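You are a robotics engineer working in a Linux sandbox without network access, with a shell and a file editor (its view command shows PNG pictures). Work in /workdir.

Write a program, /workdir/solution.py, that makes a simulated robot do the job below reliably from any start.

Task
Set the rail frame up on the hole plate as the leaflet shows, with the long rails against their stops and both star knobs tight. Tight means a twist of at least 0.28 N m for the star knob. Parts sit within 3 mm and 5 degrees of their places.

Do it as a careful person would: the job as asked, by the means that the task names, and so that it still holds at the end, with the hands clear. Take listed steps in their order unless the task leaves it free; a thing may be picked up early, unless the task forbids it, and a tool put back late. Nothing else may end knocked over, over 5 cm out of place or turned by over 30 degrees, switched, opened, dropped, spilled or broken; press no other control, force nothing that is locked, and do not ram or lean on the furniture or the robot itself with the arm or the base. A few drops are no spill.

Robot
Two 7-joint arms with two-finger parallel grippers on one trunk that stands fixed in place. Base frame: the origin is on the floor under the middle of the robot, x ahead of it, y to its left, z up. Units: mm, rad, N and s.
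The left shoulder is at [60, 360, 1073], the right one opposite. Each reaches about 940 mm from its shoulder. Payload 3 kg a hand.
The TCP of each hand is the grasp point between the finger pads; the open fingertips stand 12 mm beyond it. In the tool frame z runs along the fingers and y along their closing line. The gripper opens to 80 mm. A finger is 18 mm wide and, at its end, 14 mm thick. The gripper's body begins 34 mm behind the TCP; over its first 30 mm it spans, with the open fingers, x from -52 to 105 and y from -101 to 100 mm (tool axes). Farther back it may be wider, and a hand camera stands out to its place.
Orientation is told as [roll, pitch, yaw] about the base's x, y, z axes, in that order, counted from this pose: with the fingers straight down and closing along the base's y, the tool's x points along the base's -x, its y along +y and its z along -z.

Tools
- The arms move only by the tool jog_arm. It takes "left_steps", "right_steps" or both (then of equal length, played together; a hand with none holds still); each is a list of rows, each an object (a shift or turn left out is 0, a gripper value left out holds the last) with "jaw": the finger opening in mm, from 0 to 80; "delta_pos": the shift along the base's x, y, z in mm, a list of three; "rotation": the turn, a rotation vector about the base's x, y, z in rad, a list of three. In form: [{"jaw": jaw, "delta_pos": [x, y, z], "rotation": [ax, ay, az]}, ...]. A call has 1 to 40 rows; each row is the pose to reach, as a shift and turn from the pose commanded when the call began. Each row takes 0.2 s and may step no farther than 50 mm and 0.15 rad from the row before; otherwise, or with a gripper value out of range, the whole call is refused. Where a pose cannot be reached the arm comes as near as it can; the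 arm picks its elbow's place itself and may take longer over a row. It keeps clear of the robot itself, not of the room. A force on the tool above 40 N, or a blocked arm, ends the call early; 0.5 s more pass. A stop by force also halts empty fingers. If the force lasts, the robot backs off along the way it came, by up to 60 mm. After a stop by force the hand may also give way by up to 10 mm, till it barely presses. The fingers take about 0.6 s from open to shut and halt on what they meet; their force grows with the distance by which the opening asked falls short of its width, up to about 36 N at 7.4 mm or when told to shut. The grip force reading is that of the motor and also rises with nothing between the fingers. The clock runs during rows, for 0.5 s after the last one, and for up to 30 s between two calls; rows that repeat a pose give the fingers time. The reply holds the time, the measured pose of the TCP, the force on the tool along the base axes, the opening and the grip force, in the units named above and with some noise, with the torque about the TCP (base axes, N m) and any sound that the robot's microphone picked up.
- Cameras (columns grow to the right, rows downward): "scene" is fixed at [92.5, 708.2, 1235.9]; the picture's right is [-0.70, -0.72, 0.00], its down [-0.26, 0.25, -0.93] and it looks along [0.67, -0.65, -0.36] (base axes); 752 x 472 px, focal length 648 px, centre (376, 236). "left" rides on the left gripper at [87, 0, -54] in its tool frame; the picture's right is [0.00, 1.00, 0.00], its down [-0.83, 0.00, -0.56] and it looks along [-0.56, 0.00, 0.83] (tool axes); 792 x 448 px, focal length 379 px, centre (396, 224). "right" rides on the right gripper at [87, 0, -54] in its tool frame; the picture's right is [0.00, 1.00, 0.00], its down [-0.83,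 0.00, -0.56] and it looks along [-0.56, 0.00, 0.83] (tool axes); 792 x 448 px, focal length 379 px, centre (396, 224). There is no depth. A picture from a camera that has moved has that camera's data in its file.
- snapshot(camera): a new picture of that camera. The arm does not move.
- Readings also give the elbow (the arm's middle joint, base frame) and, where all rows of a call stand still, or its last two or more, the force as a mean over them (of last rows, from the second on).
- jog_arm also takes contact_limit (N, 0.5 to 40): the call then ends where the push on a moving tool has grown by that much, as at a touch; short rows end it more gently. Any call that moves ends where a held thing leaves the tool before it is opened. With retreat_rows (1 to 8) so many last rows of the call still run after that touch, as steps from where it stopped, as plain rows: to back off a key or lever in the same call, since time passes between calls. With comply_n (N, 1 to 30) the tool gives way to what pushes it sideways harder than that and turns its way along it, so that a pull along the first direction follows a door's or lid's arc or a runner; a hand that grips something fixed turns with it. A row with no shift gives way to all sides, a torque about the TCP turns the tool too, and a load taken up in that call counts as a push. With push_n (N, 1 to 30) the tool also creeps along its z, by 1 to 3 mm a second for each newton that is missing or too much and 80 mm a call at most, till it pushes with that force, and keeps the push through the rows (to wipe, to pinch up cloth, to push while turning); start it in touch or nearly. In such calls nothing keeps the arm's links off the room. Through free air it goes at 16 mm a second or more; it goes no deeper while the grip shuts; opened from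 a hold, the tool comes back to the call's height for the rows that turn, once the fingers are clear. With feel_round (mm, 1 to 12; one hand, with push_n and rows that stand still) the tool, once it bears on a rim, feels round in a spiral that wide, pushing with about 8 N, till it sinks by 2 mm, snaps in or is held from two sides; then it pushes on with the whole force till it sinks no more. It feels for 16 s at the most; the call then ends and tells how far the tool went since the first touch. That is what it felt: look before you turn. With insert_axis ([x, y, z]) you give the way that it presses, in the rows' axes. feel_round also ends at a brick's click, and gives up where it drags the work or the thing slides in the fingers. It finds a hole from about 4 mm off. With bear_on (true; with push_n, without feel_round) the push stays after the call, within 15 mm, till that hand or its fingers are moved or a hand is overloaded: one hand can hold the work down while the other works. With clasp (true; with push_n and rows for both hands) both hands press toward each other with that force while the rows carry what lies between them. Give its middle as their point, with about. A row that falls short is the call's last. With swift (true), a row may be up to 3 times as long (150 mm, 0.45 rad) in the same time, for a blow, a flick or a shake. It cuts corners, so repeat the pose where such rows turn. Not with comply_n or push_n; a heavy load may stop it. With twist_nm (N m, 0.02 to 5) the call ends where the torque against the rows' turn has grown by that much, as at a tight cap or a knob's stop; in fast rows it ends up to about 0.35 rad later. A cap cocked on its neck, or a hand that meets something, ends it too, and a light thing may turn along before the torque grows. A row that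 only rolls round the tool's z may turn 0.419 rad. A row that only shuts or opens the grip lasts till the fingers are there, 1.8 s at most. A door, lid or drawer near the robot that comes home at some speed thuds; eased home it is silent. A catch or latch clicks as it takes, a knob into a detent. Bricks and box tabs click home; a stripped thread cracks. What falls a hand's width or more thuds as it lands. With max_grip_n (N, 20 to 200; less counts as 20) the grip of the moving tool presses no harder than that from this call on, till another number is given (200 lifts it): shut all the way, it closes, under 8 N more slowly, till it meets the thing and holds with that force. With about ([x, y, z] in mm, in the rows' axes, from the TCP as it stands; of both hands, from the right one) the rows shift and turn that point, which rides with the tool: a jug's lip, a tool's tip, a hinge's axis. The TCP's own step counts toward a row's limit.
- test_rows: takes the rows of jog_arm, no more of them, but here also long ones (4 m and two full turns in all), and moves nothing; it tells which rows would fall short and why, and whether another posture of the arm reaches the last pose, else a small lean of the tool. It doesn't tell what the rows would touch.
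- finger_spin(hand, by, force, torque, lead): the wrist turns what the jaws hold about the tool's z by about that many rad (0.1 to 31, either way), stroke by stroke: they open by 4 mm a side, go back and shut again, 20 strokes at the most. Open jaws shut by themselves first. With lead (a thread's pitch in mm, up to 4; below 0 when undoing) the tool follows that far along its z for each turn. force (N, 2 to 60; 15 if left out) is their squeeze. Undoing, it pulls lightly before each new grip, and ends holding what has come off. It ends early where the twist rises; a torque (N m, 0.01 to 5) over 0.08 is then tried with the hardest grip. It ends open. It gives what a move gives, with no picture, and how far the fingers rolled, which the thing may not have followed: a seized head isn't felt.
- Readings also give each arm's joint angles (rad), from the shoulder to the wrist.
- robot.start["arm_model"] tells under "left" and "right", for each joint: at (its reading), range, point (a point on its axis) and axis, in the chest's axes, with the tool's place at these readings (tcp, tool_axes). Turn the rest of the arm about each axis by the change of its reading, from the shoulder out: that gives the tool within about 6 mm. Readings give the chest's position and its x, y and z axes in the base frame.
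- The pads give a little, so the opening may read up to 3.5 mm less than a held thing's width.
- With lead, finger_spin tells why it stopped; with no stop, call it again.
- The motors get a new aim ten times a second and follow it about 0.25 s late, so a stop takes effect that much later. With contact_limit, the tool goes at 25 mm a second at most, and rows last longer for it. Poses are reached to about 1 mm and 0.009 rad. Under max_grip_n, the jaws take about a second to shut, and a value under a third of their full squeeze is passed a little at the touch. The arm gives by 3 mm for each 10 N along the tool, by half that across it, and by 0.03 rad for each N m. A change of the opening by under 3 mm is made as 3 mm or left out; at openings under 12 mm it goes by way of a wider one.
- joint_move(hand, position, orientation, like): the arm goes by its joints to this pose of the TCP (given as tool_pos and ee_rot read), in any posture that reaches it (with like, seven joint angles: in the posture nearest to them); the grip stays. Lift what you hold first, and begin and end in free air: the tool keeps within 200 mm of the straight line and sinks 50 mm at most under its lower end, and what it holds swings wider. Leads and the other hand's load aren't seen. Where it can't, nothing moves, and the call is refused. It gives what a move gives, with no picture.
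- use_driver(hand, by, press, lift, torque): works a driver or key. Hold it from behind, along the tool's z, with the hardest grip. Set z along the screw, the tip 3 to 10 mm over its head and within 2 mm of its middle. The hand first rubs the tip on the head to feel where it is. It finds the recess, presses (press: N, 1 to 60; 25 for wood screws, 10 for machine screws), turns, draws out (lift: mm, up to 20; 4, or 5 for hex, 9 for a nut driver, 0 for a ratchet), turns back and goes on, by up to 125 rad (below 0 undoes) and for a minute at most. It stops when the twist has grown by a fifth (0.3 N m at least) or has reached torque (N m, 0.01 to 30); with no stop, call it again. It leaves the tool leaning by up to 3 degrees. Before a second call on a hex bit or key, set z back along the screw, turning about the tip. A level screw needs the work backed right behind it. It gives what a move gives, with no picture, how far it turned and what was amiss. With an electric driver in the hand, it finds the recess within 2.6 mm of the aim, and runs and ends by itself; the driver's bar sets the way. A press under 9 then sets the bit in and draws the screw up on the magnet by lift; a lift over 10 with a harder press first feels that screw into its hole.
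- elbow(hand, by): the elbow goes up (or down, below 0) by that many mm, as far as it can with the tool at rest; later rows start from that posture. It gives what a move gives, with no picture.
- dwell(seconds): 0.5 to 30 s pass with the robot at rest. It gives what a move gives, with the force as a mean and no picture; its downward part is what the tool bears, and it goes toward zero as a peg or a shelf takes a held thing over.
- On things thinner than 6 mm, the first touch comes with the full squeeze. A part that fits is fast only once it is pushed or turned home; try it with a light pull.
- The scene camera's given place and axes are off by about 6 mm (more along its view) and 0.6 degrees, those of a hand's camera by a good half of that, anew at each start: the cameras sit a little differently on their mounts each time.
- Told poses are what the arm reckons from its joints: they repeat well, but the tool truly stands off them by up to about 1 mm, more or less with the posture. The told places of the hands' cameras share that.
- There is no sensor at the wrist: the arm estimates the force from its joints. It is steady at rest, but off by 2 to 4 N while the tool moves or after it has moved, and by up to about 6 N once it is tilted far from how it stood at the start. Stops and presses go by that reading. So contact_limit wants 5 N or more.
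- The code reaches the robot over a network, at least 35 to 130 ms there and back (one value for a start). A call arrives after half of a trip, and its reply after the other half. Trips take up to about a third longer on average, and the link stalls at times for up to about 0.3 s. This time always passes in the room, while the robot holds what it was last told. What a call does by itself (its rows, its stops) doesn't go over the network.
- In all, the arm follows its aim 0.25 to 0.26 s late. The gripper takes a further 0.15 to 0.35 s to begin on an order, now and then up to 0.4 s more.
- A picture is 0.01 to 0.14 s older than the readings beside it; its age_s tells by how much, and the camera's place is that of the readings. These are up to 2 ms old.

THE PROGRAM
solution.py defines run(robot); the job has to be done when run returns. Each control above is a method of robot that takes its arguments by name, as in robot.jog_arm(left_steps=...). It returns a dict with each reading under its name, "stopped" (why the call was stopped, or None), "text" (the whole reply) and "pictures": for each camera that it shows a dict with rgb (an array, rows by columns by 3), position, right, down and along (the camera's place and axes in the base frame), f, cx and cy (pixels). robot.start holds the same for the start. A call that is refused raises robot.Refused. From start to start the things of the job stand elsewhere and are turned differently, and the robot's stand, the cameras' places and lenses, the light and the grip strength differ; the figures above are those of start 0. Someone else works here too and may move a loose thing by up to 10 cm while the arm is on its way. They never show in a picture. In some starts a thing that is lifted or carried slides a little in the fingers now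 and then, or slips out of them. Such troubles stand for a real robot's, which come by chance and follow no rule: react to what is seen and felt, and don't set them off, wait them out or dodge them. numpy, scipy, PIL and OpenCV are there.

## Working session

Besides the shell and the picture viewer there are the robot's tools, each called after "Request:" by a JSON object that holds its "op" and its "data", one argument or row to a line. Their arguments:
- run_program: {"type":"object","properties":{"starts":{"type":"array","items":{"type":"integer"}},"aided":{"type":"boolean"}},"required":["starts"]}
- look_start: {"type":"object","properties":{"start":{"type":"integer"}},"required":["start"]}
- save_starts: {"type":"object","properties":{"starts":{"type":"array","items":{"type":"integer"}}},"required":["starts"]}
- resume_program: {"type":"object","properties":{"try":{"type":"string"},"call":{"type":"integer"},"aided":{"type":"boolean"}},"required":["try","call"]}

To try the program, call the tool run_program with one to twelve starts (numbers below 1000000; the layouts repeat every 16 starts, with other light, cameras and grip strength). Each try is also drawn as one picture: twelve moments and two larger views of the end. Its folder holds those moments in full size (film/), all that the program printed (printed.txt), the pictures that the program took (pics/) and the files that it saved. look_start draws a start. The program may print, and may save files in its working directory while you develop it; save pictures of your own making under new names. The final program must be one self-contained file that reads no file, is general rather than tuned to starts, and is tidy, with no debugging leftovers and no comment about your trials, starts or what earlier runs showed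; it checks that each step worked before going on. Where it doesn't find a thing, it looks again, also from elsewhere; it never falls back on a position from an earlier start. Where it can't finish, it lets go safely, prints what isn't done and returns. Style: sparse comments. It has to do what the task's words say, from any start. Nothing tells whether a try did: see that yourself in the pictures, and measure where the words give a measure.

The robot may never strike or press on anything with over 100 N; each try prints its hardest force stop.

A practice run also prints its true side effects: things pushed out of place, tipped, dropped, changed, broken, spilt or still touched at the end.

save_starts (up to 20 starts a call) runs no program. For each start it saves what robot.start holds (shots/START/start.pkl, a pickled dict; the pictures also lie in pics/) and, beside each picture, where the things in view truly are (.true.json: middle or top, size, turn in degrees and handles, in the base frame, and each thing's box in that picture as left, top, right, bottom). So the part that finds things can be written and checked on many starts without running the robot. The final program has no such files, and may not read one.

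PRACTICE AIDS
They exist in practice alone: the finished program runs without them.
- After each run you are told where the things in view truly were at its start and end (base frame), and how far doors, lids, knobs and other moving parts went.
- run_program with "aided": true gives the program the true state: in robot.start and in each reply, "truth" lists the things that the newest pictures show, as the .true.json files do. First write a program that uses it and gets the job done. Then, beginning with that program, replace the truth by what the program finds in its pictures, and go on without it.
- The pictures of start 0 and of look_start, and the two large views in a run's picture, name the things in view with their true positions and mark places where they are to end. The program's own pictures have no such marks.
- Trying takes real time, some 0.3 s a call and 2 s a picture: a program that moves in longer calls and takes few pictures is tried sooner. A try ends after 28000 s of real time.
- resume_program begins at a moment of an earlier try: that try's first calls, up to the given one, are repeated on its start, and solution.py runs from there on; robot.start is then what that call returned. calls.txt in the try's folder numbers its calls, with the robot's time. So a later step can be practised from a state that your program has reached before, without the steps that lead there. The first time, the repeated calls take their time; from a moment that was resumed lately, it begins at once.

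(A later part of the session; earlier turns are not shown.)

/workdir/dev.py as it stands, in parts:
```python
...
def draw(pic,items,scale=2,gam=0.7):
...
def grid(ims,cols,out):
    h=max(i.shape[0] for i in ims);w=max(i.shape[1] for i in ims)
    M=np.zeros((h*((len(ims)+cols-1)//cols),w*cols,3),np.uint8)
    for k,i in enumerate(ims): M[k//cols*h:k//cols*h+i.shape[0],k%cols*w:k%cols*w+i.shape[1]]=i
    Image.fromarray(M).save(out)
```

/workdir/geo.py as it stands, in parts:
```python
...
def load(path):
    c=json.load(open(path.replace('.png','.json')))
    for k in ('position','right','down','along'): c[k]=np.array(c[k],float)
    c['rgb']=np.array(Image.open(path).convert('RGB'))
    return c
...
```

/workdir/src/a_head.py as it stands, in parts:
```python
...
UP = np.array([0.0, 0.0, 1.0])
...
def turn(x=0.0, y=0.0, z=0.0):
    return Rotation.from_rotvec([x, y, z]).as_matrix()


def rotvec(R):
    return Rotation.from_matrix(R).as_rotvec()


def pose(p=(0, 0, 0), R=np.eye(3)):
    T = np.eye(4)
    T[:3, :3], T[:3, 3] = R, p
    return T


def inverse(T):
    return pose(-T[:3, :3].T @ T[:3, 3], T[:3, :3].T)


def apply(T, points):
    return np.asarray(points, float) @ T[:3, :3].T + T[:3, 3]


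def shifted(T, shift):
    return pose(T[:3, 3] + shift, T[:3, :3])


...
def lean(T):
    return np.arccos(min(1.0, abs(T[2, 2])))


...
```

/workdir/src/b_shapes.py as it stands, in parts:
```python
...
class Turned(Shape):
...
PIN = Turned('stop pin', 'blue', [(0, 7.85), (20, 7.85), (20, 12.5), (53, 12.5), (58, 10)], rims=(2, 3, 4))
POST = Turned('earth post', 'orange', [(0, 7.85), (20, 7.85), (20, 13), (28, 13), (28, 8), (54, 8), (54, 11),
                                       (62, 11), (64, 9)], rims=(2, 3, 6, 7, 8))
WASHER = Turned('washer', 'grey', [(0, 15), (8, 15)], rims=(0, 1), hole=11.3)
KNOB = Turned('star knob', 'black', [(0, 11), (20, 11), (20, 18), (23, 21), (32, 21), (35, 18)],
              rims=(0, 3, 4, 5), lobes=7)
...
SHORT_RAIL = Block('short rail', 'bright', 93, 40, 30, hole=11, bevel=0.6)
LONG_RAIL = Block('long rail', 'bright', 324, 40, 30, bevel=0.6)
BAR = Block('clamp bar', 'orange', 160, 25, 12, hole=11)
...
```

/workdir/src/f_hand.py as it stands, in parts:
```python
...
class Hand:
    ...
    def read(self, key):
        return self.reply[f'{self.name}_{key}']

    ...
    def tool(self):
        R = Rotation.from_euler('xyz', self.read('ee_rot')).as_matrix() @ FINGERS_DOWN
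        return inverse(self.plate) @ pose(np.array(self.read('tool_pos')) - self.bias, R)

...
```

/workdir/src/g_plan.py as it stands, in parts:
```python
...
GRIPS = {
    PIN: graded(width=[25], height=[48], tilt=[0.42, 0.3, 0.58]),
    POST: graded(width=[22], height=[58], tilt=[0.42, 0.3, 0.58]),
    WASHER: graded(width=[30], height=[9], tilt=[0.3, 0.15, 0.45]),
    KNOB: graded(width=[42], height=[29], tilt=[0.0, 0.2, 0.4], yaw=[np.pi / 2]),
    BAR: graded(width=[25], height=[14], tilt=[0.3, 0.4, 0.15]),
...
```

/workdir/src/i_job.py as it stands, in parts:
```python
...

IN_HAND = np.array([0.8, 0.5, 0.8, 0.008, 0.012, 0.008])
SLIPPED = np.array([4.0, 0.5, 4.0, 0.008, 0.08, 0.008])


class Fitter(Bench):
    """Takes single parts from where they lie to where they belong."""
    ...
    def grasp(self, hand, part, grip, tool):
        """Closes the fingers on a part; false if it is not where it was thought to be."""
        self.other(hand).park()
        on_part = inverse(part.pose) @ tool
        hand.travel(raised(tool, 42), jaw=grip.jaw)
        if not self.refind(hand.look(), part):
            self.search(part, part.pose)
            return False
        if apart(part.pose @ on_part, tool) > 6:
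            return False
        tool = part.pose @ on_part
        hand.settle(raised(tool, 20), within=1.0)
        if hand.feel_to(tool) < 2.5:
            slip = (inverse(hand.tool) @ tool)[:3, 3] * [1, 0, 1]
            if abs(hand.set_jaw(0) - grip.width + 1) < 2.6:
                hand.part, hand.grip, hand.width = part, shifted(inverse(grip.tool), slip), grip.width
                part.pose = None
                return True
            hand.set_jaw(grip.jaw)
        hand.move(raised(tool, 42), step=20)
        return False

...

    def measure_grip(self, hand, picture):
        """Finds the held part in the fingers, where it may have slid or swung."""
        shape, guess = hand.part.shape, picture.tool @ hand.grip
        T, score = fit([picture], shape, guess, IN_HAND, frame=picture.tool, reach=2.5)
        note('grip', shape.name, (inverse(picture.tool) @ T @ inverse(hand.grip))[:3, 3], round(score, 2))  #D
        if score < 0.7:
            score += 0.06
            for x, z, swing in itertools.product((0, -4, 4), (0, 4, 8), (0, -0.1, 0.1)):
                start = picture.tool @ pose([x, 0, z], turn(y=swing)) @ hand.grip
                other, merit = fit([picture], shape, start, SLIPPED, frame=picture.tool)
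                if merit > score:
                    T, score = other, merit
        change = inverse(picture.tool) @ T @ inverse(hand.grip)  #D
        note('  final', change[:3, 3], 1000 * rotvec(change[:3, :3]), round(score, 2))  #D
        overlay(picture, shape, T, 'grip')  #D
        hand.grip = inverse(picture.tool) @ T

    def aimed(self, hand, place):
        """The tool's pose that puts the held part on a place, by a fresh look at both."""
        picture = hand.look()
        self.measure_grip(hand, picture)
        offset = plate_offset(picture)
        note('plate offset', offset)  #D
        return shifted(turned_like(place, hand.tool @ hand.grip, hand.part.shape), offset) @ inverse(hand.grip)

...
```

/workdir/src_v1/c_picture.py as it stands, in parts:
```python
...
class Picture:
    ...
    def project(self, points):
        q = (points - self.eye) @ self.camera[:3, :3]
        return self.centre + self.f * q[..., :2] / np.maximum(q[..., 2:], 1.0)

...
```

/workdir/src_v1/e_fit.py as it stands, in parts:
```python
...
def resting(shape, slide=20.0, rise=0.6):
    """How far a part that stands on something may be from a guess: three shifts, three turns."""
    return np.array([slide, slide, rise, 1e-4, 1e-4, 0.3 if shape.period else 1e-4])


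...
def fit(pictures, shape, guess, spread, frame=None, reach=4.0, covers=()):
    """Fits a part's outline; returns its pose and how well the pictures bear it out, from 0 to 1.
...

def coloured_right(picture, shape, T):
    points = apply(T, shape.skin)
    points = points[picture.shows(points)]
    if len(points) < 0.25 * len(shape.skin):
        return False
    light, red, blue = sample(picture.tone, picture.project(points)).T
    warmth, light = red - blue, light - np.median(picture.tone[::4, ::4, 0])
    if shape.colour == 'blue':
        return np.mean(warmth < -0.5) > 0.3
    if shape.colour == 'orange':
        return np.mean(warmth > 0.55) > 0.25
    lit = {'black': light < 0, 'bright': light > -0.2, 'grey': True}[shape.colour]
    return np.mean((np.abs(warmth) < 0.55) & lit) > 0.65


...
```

View /tmp/a.png

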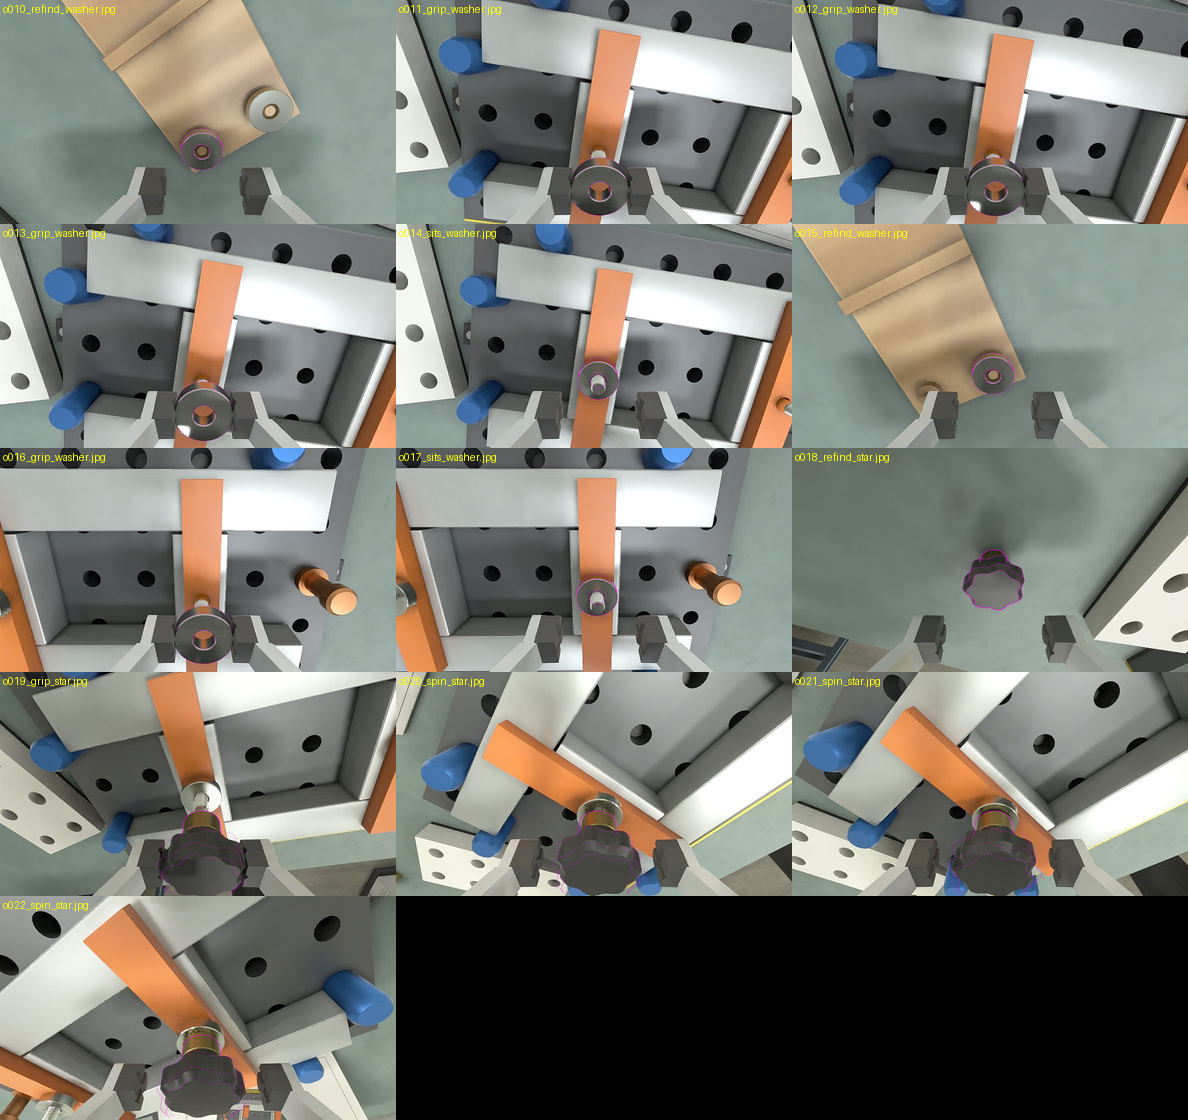

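```bash
cd /workdir && cat >> dev.py <<'E'
import pickle
SHAPES={s.name:s for s in (PIN,POST,WASHER,KNOB,SHORT_RAIL,LONG_RAIL,BAR)}
def note(*a): pass
def overlay(*a): pass
def loadpic(f):
    d=pickle.load(open(f,'rb'));p=Picture(d['raw'],d['jaw']);p.camera=d['camera'];p.eye=p.camera[:3,3];p.tool=d['tool']
    return p,SHAPES[d['shape']],d['T']
E
cat > t_bias.py <<'E'
from dev import *
for f in sorted(glob.glob('runs/0[01][0-9]_start3/o*_refind*.pkl')+glob.glob('runs/0[01][0-9]_start3/o*_sits*.pkl')):
    p,s,T=loadpic(f)
    U,sc=fit([p],s,T,resting(s,20,30))
    U,sc=fit([p],s,U,resting(s,20,30),reach=2)
    print(f[5:8],f.split('/')[-1][:-4],'z %.2f'%U[2,3],'%.2f'%sc,end=' | ')
E
python t_bias.py; python - <<'E'
import sys; sys.path.insert(0,'/workdir')
from dev import *
ims=[]
for f in ('o010_refind_washer','o011_grip_washer','o016_grip_washer','o014_sits_washer','o019_grip_star','o022_spin_star'):
    p,s,T=loadpic('/workdir/runs/012_start3/'+f+'.pkl')
    u=p.project(apply(T,[0,0,s.height*0.7])).astype(int); r=70 if 'grip' in f or 'star' in f else 50
    if 'star' in f: r=110
    im=np.pad((255*(p.raw['rgb']/255)**0.6).astype(np.uint8),((r,r),(r,r),(0,0)))[u[1]:u[1]+2*r,u[0]:u[0]+2*r]
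    ims.append(cv2.resize(im,(400,400),interpolation=cv2.INTER_CUBIC))
grid(ims,3,'/tmp/a.png')
E
```

```text
009 o001_refind_stop z -22.16 0.70 | 009 o003_sits_stop z -20.07 0.71 | 009 o004_refind_stop z -22.19 0.74 | 009 o006_sits_stop z -20.25 0.79 | 009 o007_refind_stop z -22.09 0.73 | 009 o009_sits_stop z -19.98 0.80 | 009 o010_refind_stop z -22.43 0.80 | 009 o012_sits_stop z -19.80 0.71 | 009 o013_refind_stop z -22.32 0.75 | 009 o015_sits_stop z -20.11 0.70 | 009 o016_refind_stop z -22.49 0.80 | 009 o018_sits_stop z -20.07 0.80 | 009 o019_refind_stop z -19.52 0.74 | 009 o021_sits_stop z -20.14 0.70 | 009 o022_refind_earth z -22.41 0.73 | 009 o024_sits_earth z -20.18 0.76 | 009 o025_refind_earth z -19.66 0.80 | 009 o027_sits_earth z -19.88 0.73 | 009 o028_refind_short z -27.77 0.80 | 009 o032_sits_short z -0.02 0.72 | 009 o033_refind_short z -27.78 0.80 | 009 o035_sits_short z -0.01 0.74 | 010 o001_refind_long z -27.12 0.90 | 010 o003_sits_long z 0.74 0.83 | 010 o004_refind_long z 0.62 0.88 | 010 o005_refind_long z -33.10 0.08 | 012 o001_refind_long z -34.09 0.07 | 012 o002_refind_long z -28.41 0.91 | 012 o004_refind_clamp z -18.00 0.94 | 012 o006_sits_clamp z 29.41 0.73 | 012 o007_refind_clamp z -17.97 0.95 | 012 o009_sits_clamp z 29.74 0.73 | 012 o010_refind_washer z -19.96 0.72 | 012 o014_sits_washer z 37.77 0.50 | 012 o015_refind_washer z -20.79 0.68 | 012 o017_sits_washer z 38.46 0.52 | 012 o018_refind_star z -28.12 0.72 | 
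```

View /tmp/a.png

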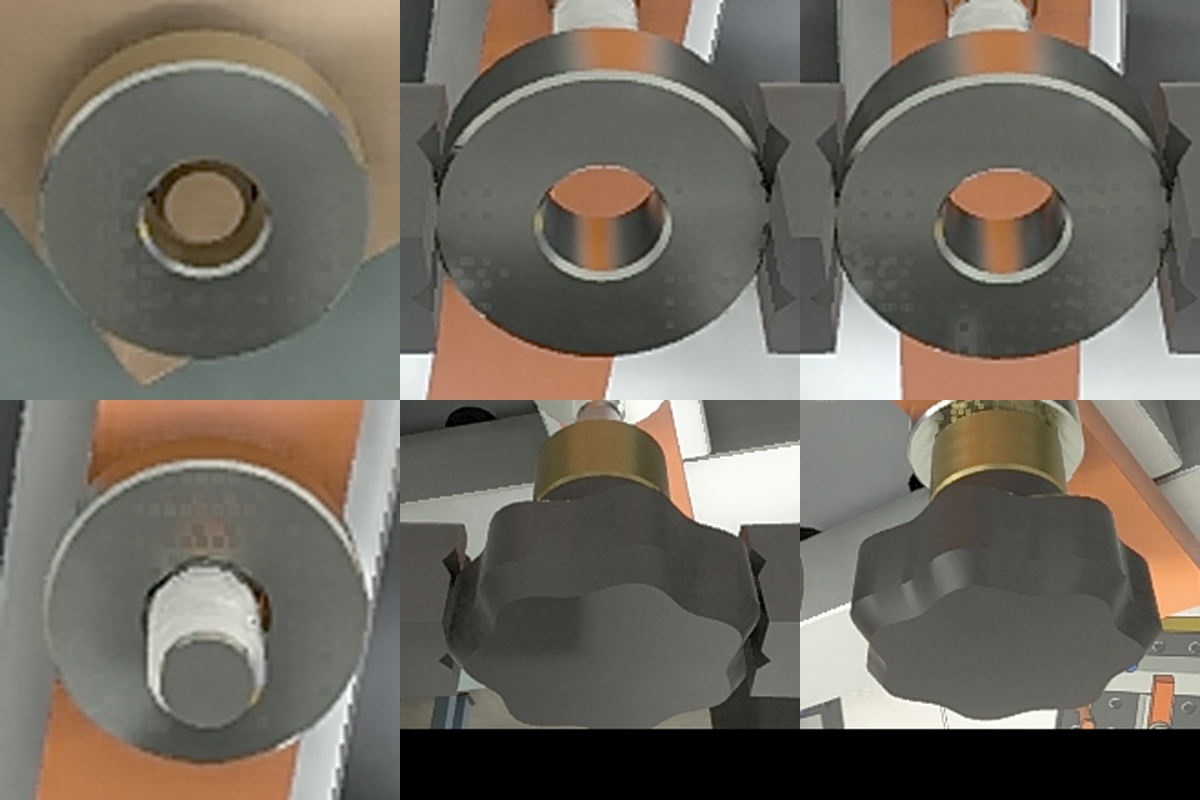

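```bash
cd /workdir && cat > t_wash.py <<'E'
from dev import *
fs=sorted(glob.glob('runs/012_start3/o*washer.pkl'))
P=[loadpic(f) for f in fs]
print([f.split('/')[-1][:9] for f in fs])
for prof,rims,hole in (([(0,15),(8,15)],(0,1),11.3),([(0.5,15),(7.4,15),(8,14.4)],(0,2),11.6),([(0.5,15),(7.4,15),(8,14.4)],(0,1,2),11.6),([(0.5,15),(7.4,15),(8,14.6)],(0,2),11.6),([(0.5,15),(7.3,15),(8,14.3)],(0,1,2),12),([(0.5,15),(7.3,15),(8,14.5)],(0,2),12),([(0.5,15),(7.3,15),(8,14.5)],(0,2),11)):
    W=Turned('w','grey',prof,rims=rims,hole=hole);out=[]
    for f,(p,s,T) in zip(fs,P):
        if 'grip' in f:
            T=p.tool@inverse(GRIPS[WASHER][0].tool)
            U,sc=fit([p],W,T,np.array([5,1,5,.008,.05,.008]),frame=p.tool);U,sc=fit([p],W,U,np.array([5,1,5,.008,.05,.008]),frame=p.tool,reach=2)
            d=inverse(p.tool)@U@inverse(T)@p.tool
            out.append('[%.1f %.1f %3.0f %.2f]'%(d[0,3],d[2,3],1000*rotvec(d[:3,:3])[1],sc))
        else:
            U,sc=fit([p],W,T,resting(s,20,30));U,sc=fit([p],W,U,resting(s,20,30),reach=2)
            out.append('%.1f %.2f'%(U[2,3],sc))
    print(prof[-1],rims,hole,' | '.join(out))
E
python t_wash.py
```

```text
['o010_refi', 'o011_grip', 'o012_grip', 'o013_grip', 'o014_sits', 'o015_refi', 'o016_grip', 'o017_sits']
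(8, 15) (0, 1) 11.3 -20.0 0.72 | [-1.3 2.1 -45 0.79] | [-0.9 2.0 -78 0.86] | [-1.0 1.9 -107 0.85] | 37.8 0.50 | -20.8 0.68 | [-1.2 1.7 -36 0.80] | 38.5 0.52
(8, 14.4) (0, 2) 11.6 -17.2 0.74 | [1.2 -0.0 -14 0.86] | [1.2 0.1 -55 0.88] | [1.1 0.0 -85 0.88] | 43.2 0.42 | -17.1 0.72 | [1.2 -0.3  -9 0.89] | 42.7 0.50
(8, 14.4) (0, 1, 2) 11.6 -17.7 0.76 | [1.1 0.0 -10 0.85] | [1.2 0.1 -50 0.87] | [1.0 0.1 -80 0.87] | 42.4 0.45 | -17.8 0.72 | [1.1 -0.3  -5 0.88] | 42.1 0.50
(8, 14.6) (0, 2) 11.6 -18.1 0.77 | [0.9 0.1   3 0.81] | [0.5 1.0 -87 0.68] | [0.8 0.2 -67 0.84] | 41.4 0.43 | -18.3 0.74 | [0.9 -0.2   8 0.82] | 41.4 0.52
(8, 14.3) (0, 1, 2) 12 -17.6 0.72 | [1.0 0.1 -19 0.89] | [1.2 0.1 -55 0.89] | [1.0 0.1 -84 0.88] | 42.8 0.42 | -17.7 0.69 | [1.0 -0.2 -12 0.91] | 42.5 0.49
(8, 14.5) (0, 2) 12 -17.9 0.74 | [0.9 0.2  -7 0.91] | [1.0 0.2 -46 0.92] | [0.8 0.2 -76 0.91] | 36.1 0.40 | -17.9 0.71 | [0.9 -0.2  -1 0.93] | 42.1 0.49
(8, 14.5) (0, 2) 11 -18.1 0.71 | [-0.2 1.5 -75 0.77] | [0.2 1.3 -110 0.82] | [0.2 1.2 -137 0.81] | 42.4 0.50 | -17.9 0.70 | [-0.0 1.0 -64 0.77] | 42.1 0.51
```

```bash
cd /workdir && python - <<'E'
s=open('src/b_shapes.py').read()
s=s.replace("WASHER = Turned('washer', 'grey', [(0, 15), (8, 15)], rims=(0, 1), hole=11.3)","WASHER = Turned('washer', 'grey', [(0, 14.5), (0.5, 15), (7.3, 15), (8, 14.5)], rims=(1, 3), hole=12)")
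open('src/b_shapes.py','w').write(s)
s=open('src/i_job.py').read()
old=s[s.index("    def measure_grip"):s.index("    def aimed")]
s=s.replace(old,'')
s=s.replace('''IN_HAND = np.array([0.8, 0.5, 0.8, 0.008, 0.012, 0.008])
SLIPPED = np.array([4.0, 0.5, 4.0, 0.008, 0.08, 0.008])


''','')
s=s.replace("        self.measure_grip(hand, picture)\n","        hand.grip = held_at(picture, hand.part.shape, hand.grip)\n")
s=s.replace('''                hand.part, hand.grip, hand.width = part, shifted(inverse(grip.tool), slip), grip.width
''','''                hand.part, hand.width = part, grip.width
                hand.grip = shifted(inverse(on_part @ inverse(grip.taking) @ grip.tool), slip)
''')
open('src/i_job.py','w').write(s)
s=open('src/e_fit.py').read()
s=s.replace('''def coloured_right(''','''def held_at(picture, shape, expected):
    """A held part's pose in the tool frame; it may have slid down or swung between the pads."""
    guess, across = picture.tool @ expected, picture.tool[:3, 1]
    frame = pose(picture.tool[:3, 3], turn(z=np.arctan2(-across[0], across[1])))
    firm, slack = np.array([[0.8, 0.5, 0.8, 0.008, 0.012, 0.008], [0.8, 0.5, 3.0, 0.008, 0.05, 0.008]])
    T, score = fit([picture], shape, guess, firm, frame, reach=2.5)
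    first = score  #D
    score += 0.03
    for drop, swing in itertools.product((0, 3, 6, 10, -3), (0, -0.1, 0.1)):
        start = frame @ pose(-drop * UP, turn(y=swing)) @ inverse(frame) @ guess
        other, merit = fit([picture], shape, start, slack, frame, reach=3.0)
        merit -= 0.004 * abs(drop) + 0.2 * abs(swing)
        if merit > score:
            T, score = other, merit
    change = inverse(frame) @ T @ inverse(guess) @ frame  #D
    note('grip', shape.name, change[:3, 3], 1000 * rotvec(change[:3, :3]), round(first, 2), round(score, 2))  #D
    overlay(picture, shape, T, 'grip')  #D
    return inverse(picture.tool) @ T


def coloured_right(''')
open('src/e_fit.py','w').write(s)
E
cat > t_held.py <<'E'
from dev import *
fs=sorted(glob.glob('runs/0[01][0-9]_start3/o*_grip*.pkl'))
t0=time.process_time();n=0
for f in fs:
    p,s,T=loadpic(f)
    if s is KNOB: continue
    G=held_at(p,s,inverse(p.tool)@T);G=held_at(p,s,G);T0=p.tool@G
    a=p.tool[:3,1];frame=pose(p.tool[:3,3],turn(z=np.arctan2(-a[0],a[1])))
    out=[]
    for up,sw in ((1.5,0),(3,0.03),(5,-0.06),(8,0),(2,0.15)):
        g=frame@pose(up*UP,turn(y=sw))@inverse(frame)@T0
        U=p.tool@held_at(p,s,inverse(p.tool)@g);n+=1
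        d=inverse(frame)@U@inverse(T0)@frame
        e=frame[:3,:3].T@(U[:3,3]-T0[:3,3])
        out.append('%4.1f %4.1f %4.0f'%(e[0],e[2],1000*rotvec(d[:3,:3])[1]))
    print(f[5:8],f.split('/')[-1][1:14],np.round(T0[:3,3]-T[:3,3],1),' | '.join(out))
print((time.process_time()-t0)/n)
E
python t_held.py
```

```text
009 002_grip_stop [-0.   0.   0.1] -0.2  0.6   -3 | -0.1  0.1   -0 |  0.0  0.2   -3 | -0.1  0.2   -1 | -0.1 -0.2    3
009 005_grip_stop [-0.   0.  -0.1] -0.1  0.5   -3 | -0.0  0.1    0 |  0.0  0.1   -1 | -0.0  0.1   -1 | -0.1 -0.0    2
009 008_grip_stop [-0.   0.  -0.1] -0.1  0.6   -3 | -0.0  0.1   -0 |  0.0  0.1   -1 | -0.0  0.2   -1 | -0.1 -0.0    2
009 011_grip_stop [-0.  0. -0.] -0.2  0.7   -4 | -0.1  0.1   -0 |  0.0  0.2   -2 | -0.0  0.1   -1 | -0.1  0.1   -0
009 014_grip_stop [0.1 0.1 0. ] -0.2  0.5   -2 | -0.1  0.1    0 |  0.0  0.1   -2 | -0.1  0.2   -1 | -0.1  0.0    2
009 017_grip_stop [-0.  0.  0.] -0.1  0.5   -3 | -0.0  0.1   -0 |  0.0  0.1   -2 | -0.0  0.1   -1 | -0.1  0.0    2
009 020_grip_stop [ 0.1 -0.   0.2] -0.2  0.7   -3 | -0.1  0.3   -1 |  0.0  0.3   -4 | -0.1  0.3   -2 | -0.1 -0.2    3
009 023_grip_eart [0.2 0.3 0. ] -0.1  0.4   -2 | -0.5  0.7    2 |  0.0  0.1   -1 | -0.0  0.0   -0 | -0.1  0.0    1
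009 026_grip_eart [-0.   0.  -0.1] -0.1  0.4   -2 | -0.0  0.1   -0 |  0.0  0.0   -1 | -0.0  0.0   -0 | -0.1  0.0    1
009 029_grip_shor [-3.4  0.5 -1.7]  0.1  0.4   -7 |  0.6  0.5  -26 |  0.5  0.5  -24 |  0.4  0.5  -20 |  0.2  0.2   -9
009 030_grip_shor [-2.8  0.3 -0.4]  0.1  0.4   -8 |  0.2  0.2   -7 |  0.5  0.6  -23 |  0.4  0.5  -19 |  0.2  0.3  -10
009 031_grip_shor [-2.1  0.1  0.1]  0.1  0.4   -6 | -0.0  0.1   -0 |  0.4  0.4  -15 |  0.2  0.4  -11 | -0.1 -0.0    4
009 034_grip_shor [-0.1  0.   0.1]  0.9  0.1  -29 |  0.9  0.2  -28 |  0.9  0.1  -30 |  0.9  0.2  -29 |  0.8  0.1  -26
010 002_grip_long [ 0.3  0.  -1.1] -0.0 -0.1    2 |  0.0 -0.1    2 |  1.0  1.9  -29 |  0.1  0.2   -3 | -0.2 -0.4    6
012 003_grip_long [ 0.  -0.9  1.5]  0.2  0.7   -8 | -0.3 -0.0   10 |  0.5  0.8   -9 |  0.2  0.7   -9 | -0.7 -0.4   16
012 005_grip_clam [ 0. -0. -0.]  0.0  0.2   -3 |  0.0  0.0   -0 |  0.0  0.1   -4 |  0.0  0.1   -2 | -0.0 -0.1    5
012 008_grip_clam [-0.  0.  0.]  0.0  0.1   -2 | -0.0  0.0    0 |  0.0  0.1   -2 |  0.0  0.1   -1 | -0.0 -0.1    4
012 011_grip_wash [1.7 0.3 2.4] -0.4  0.4    5 | -0.3  0.3    8 | -0.0  0.1   -1 | -0.2  0.2    5 | -0.7  0.7   21
012 012_grip_wash [1.2 0.2 2.2] -0.3  0.4    4 | -0.2  0.2    5 |  0.1 -0.0   -4 | -0.2  0.2    3 | -0.6  0.7   20
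012 013_grip_wash [1.2 0.3 2. ] -0.4  0.5    5 | -0.3  0.4   11 | -0.1  0.1    1 | -0.3  0.3    8 | -0.7  0.7   26
012 016_grip_wash [-0.   0.   0.6] -0.3  0.4    5 | -0.2  0.3    6 |  0.0 -0.0   -3 | -0.1  0.1    3 | -0.3  0.3    9
0.15508137186666665
```

```bash
cd /workdir && python - <<'E'
from dev import *
ims=[]
for f in ('009_start3/o029_grip_short','009_start3/o034_grip_short'):
    p,s,T=loadpic('/workdir/runs/'+f+'.pkl')
    G=held_at(p,s,inverse(p.tool)@T);G=held_at(p,s,G);G=held_at(p,s,G);T0=p.tool@G
    print(T0[:3,3],1000*rotvec(T0[:3,:3]),p.tool[:3,3],lean(p.tool))
    for sw in np.arange(-0.06,0.07,0.02):
        fr=pose(p.tool[:3,3]);U,sc=fit([p],s,fr@pose(R=turn(y=sw))@inverse(fr)@T0,np.array([3,1,3,.008,1e-4,.008]),fr,reach=2)
        print('  %.0f %.2f'%(1000*rotvec(U[:3,:3])[1],sc),U[:3,3],end='')
    print()
    ims.append(draw(p,[(s,T0)],2,1.6)[250:896,560:1080])
grid(ims,2,'/tmp/a.png')
E
```

```text
[-3.03 75.59 71.1 ] [ -7.57 137.89   3.64] [-12.03  75.53 103.16] 0.35784709950567767
  78 0.71 [-1.47 75.52 70.67]  98 0.73 [-2.01 75.54 70.89]  118 0.77 [-2.53 75.56 71.03]  138 0.80 [-3.02 75.58 71.15]  158 0.85 [-3.46 75.56 71.52]  178 0.80 [-3.92 75.58 71.73]  198 0.74 [-4.37 75.57 71.97]
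[  0.01 -74.15  75.19] [ -0.37  15.98 -11.7 ] [-11.98 -74.22 102.86] 0.3545244217483068
  -44 0.61 [  1.93 -74.18  74.24]  -24 0.64 [  1.28 -74.13  74.59]  -4 0.72 [  0.64 -74.16  75.11]  16 0.75 [  0.02 -74.17  75.22]  36 0.76 [ -0.61 -74.12  75.15]  56 0.66 [ -1.17 -74.12  75.66]  76 0.55 [ -1.74 -74.12  76.12]
```

View /tmp/a.png

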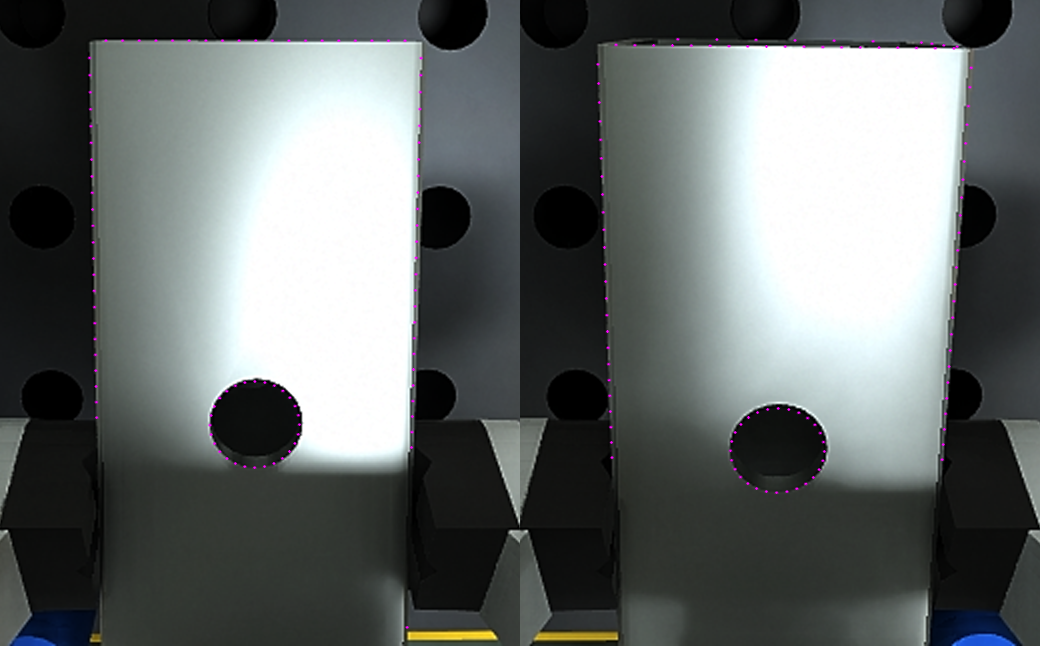

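```bash
cd /workdir; ls -l --time-style=full-iso runs/012_start3/{o001*jpg,o018*jpg,o019*jpg,o020*jpg,o021*jpg,o022*jpg,film.png} | awk '{print $7,$9}'; for d in runs/008*; do ls -l --time-style=full-iso $d/film.png $d/printed.txt | awk '{print $7,$9}' | tr '\n' ' '; echo; done; cat runs/012_start3/printed.txt | head; ls runs/012_start3/film; python - <<'E'
import json,glob
f=sorted(glob.glob('/workdir/runs/012_start3/pics/*.true.json'))
print(len(f))
if f:
    t=json.load(open(f[-1]));print(t.keys());print([x for x in t['things'] if 'knob' in x['name']])
E
```

```text
00:00:00.000000000 runs/012_start3/film.png
10:30:38.843991271 runs/012_start3/o001_refind_long.jpg
10:34:38.774281608 runs/012_start3/o018_refind_star.jpg
10:34:52.803932363 runs/012_start3/o019_grip_star.jpg
10:36:08.494284888 runs/012_start3/o020_spin_star.jpg
10:37:27.188359541 runs/012_start3/o021_spin_star.jpg
10:38:49.490290772 runs/012_start3/o022_spin_star.jpg
00:00:00.000000000 runs/008_start100/film.png 09:35:27.683491201 runs/008_start100/printed.txt 
00:00:00.000000000 runs/008_start101/film.png 09:35:26.878151790 runs/008_start101/printed.txt 
00:00:00.000000000 runs/008_start102/film.png 09:35:02.234285518 runs/008_start102/printed.txt 
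00:00:00.000000000 runs/008_start104/film.png 09:35:27.072184038 runs/008_start104/printed.txt 
00:00:00.000000000 runs/008_start107/film.png 09:35:02.066224158 runs/008_start107/printed.txt 
00:00:00.000000000 runs/008_start109/film.png 09:34:59.284625574 runs/008_start109/printed.txt 
00:00:00.000000000 runs/008_start111/film.png 09:35:04.370150967 runs/008_start111/printed.txt 
00:00:00.000000000 runs/008_start114/film.png 09:35:25.106151725 runs/008_start114/printed.txt 
00_415s.png
01_437s.png
02_463s.png
03_514s.png
04_542s.png
05_572s.png
06_602s.png
07_634s.png
08_672s.png
09_823s.png
10_871s.png
11_873s.png
0
```

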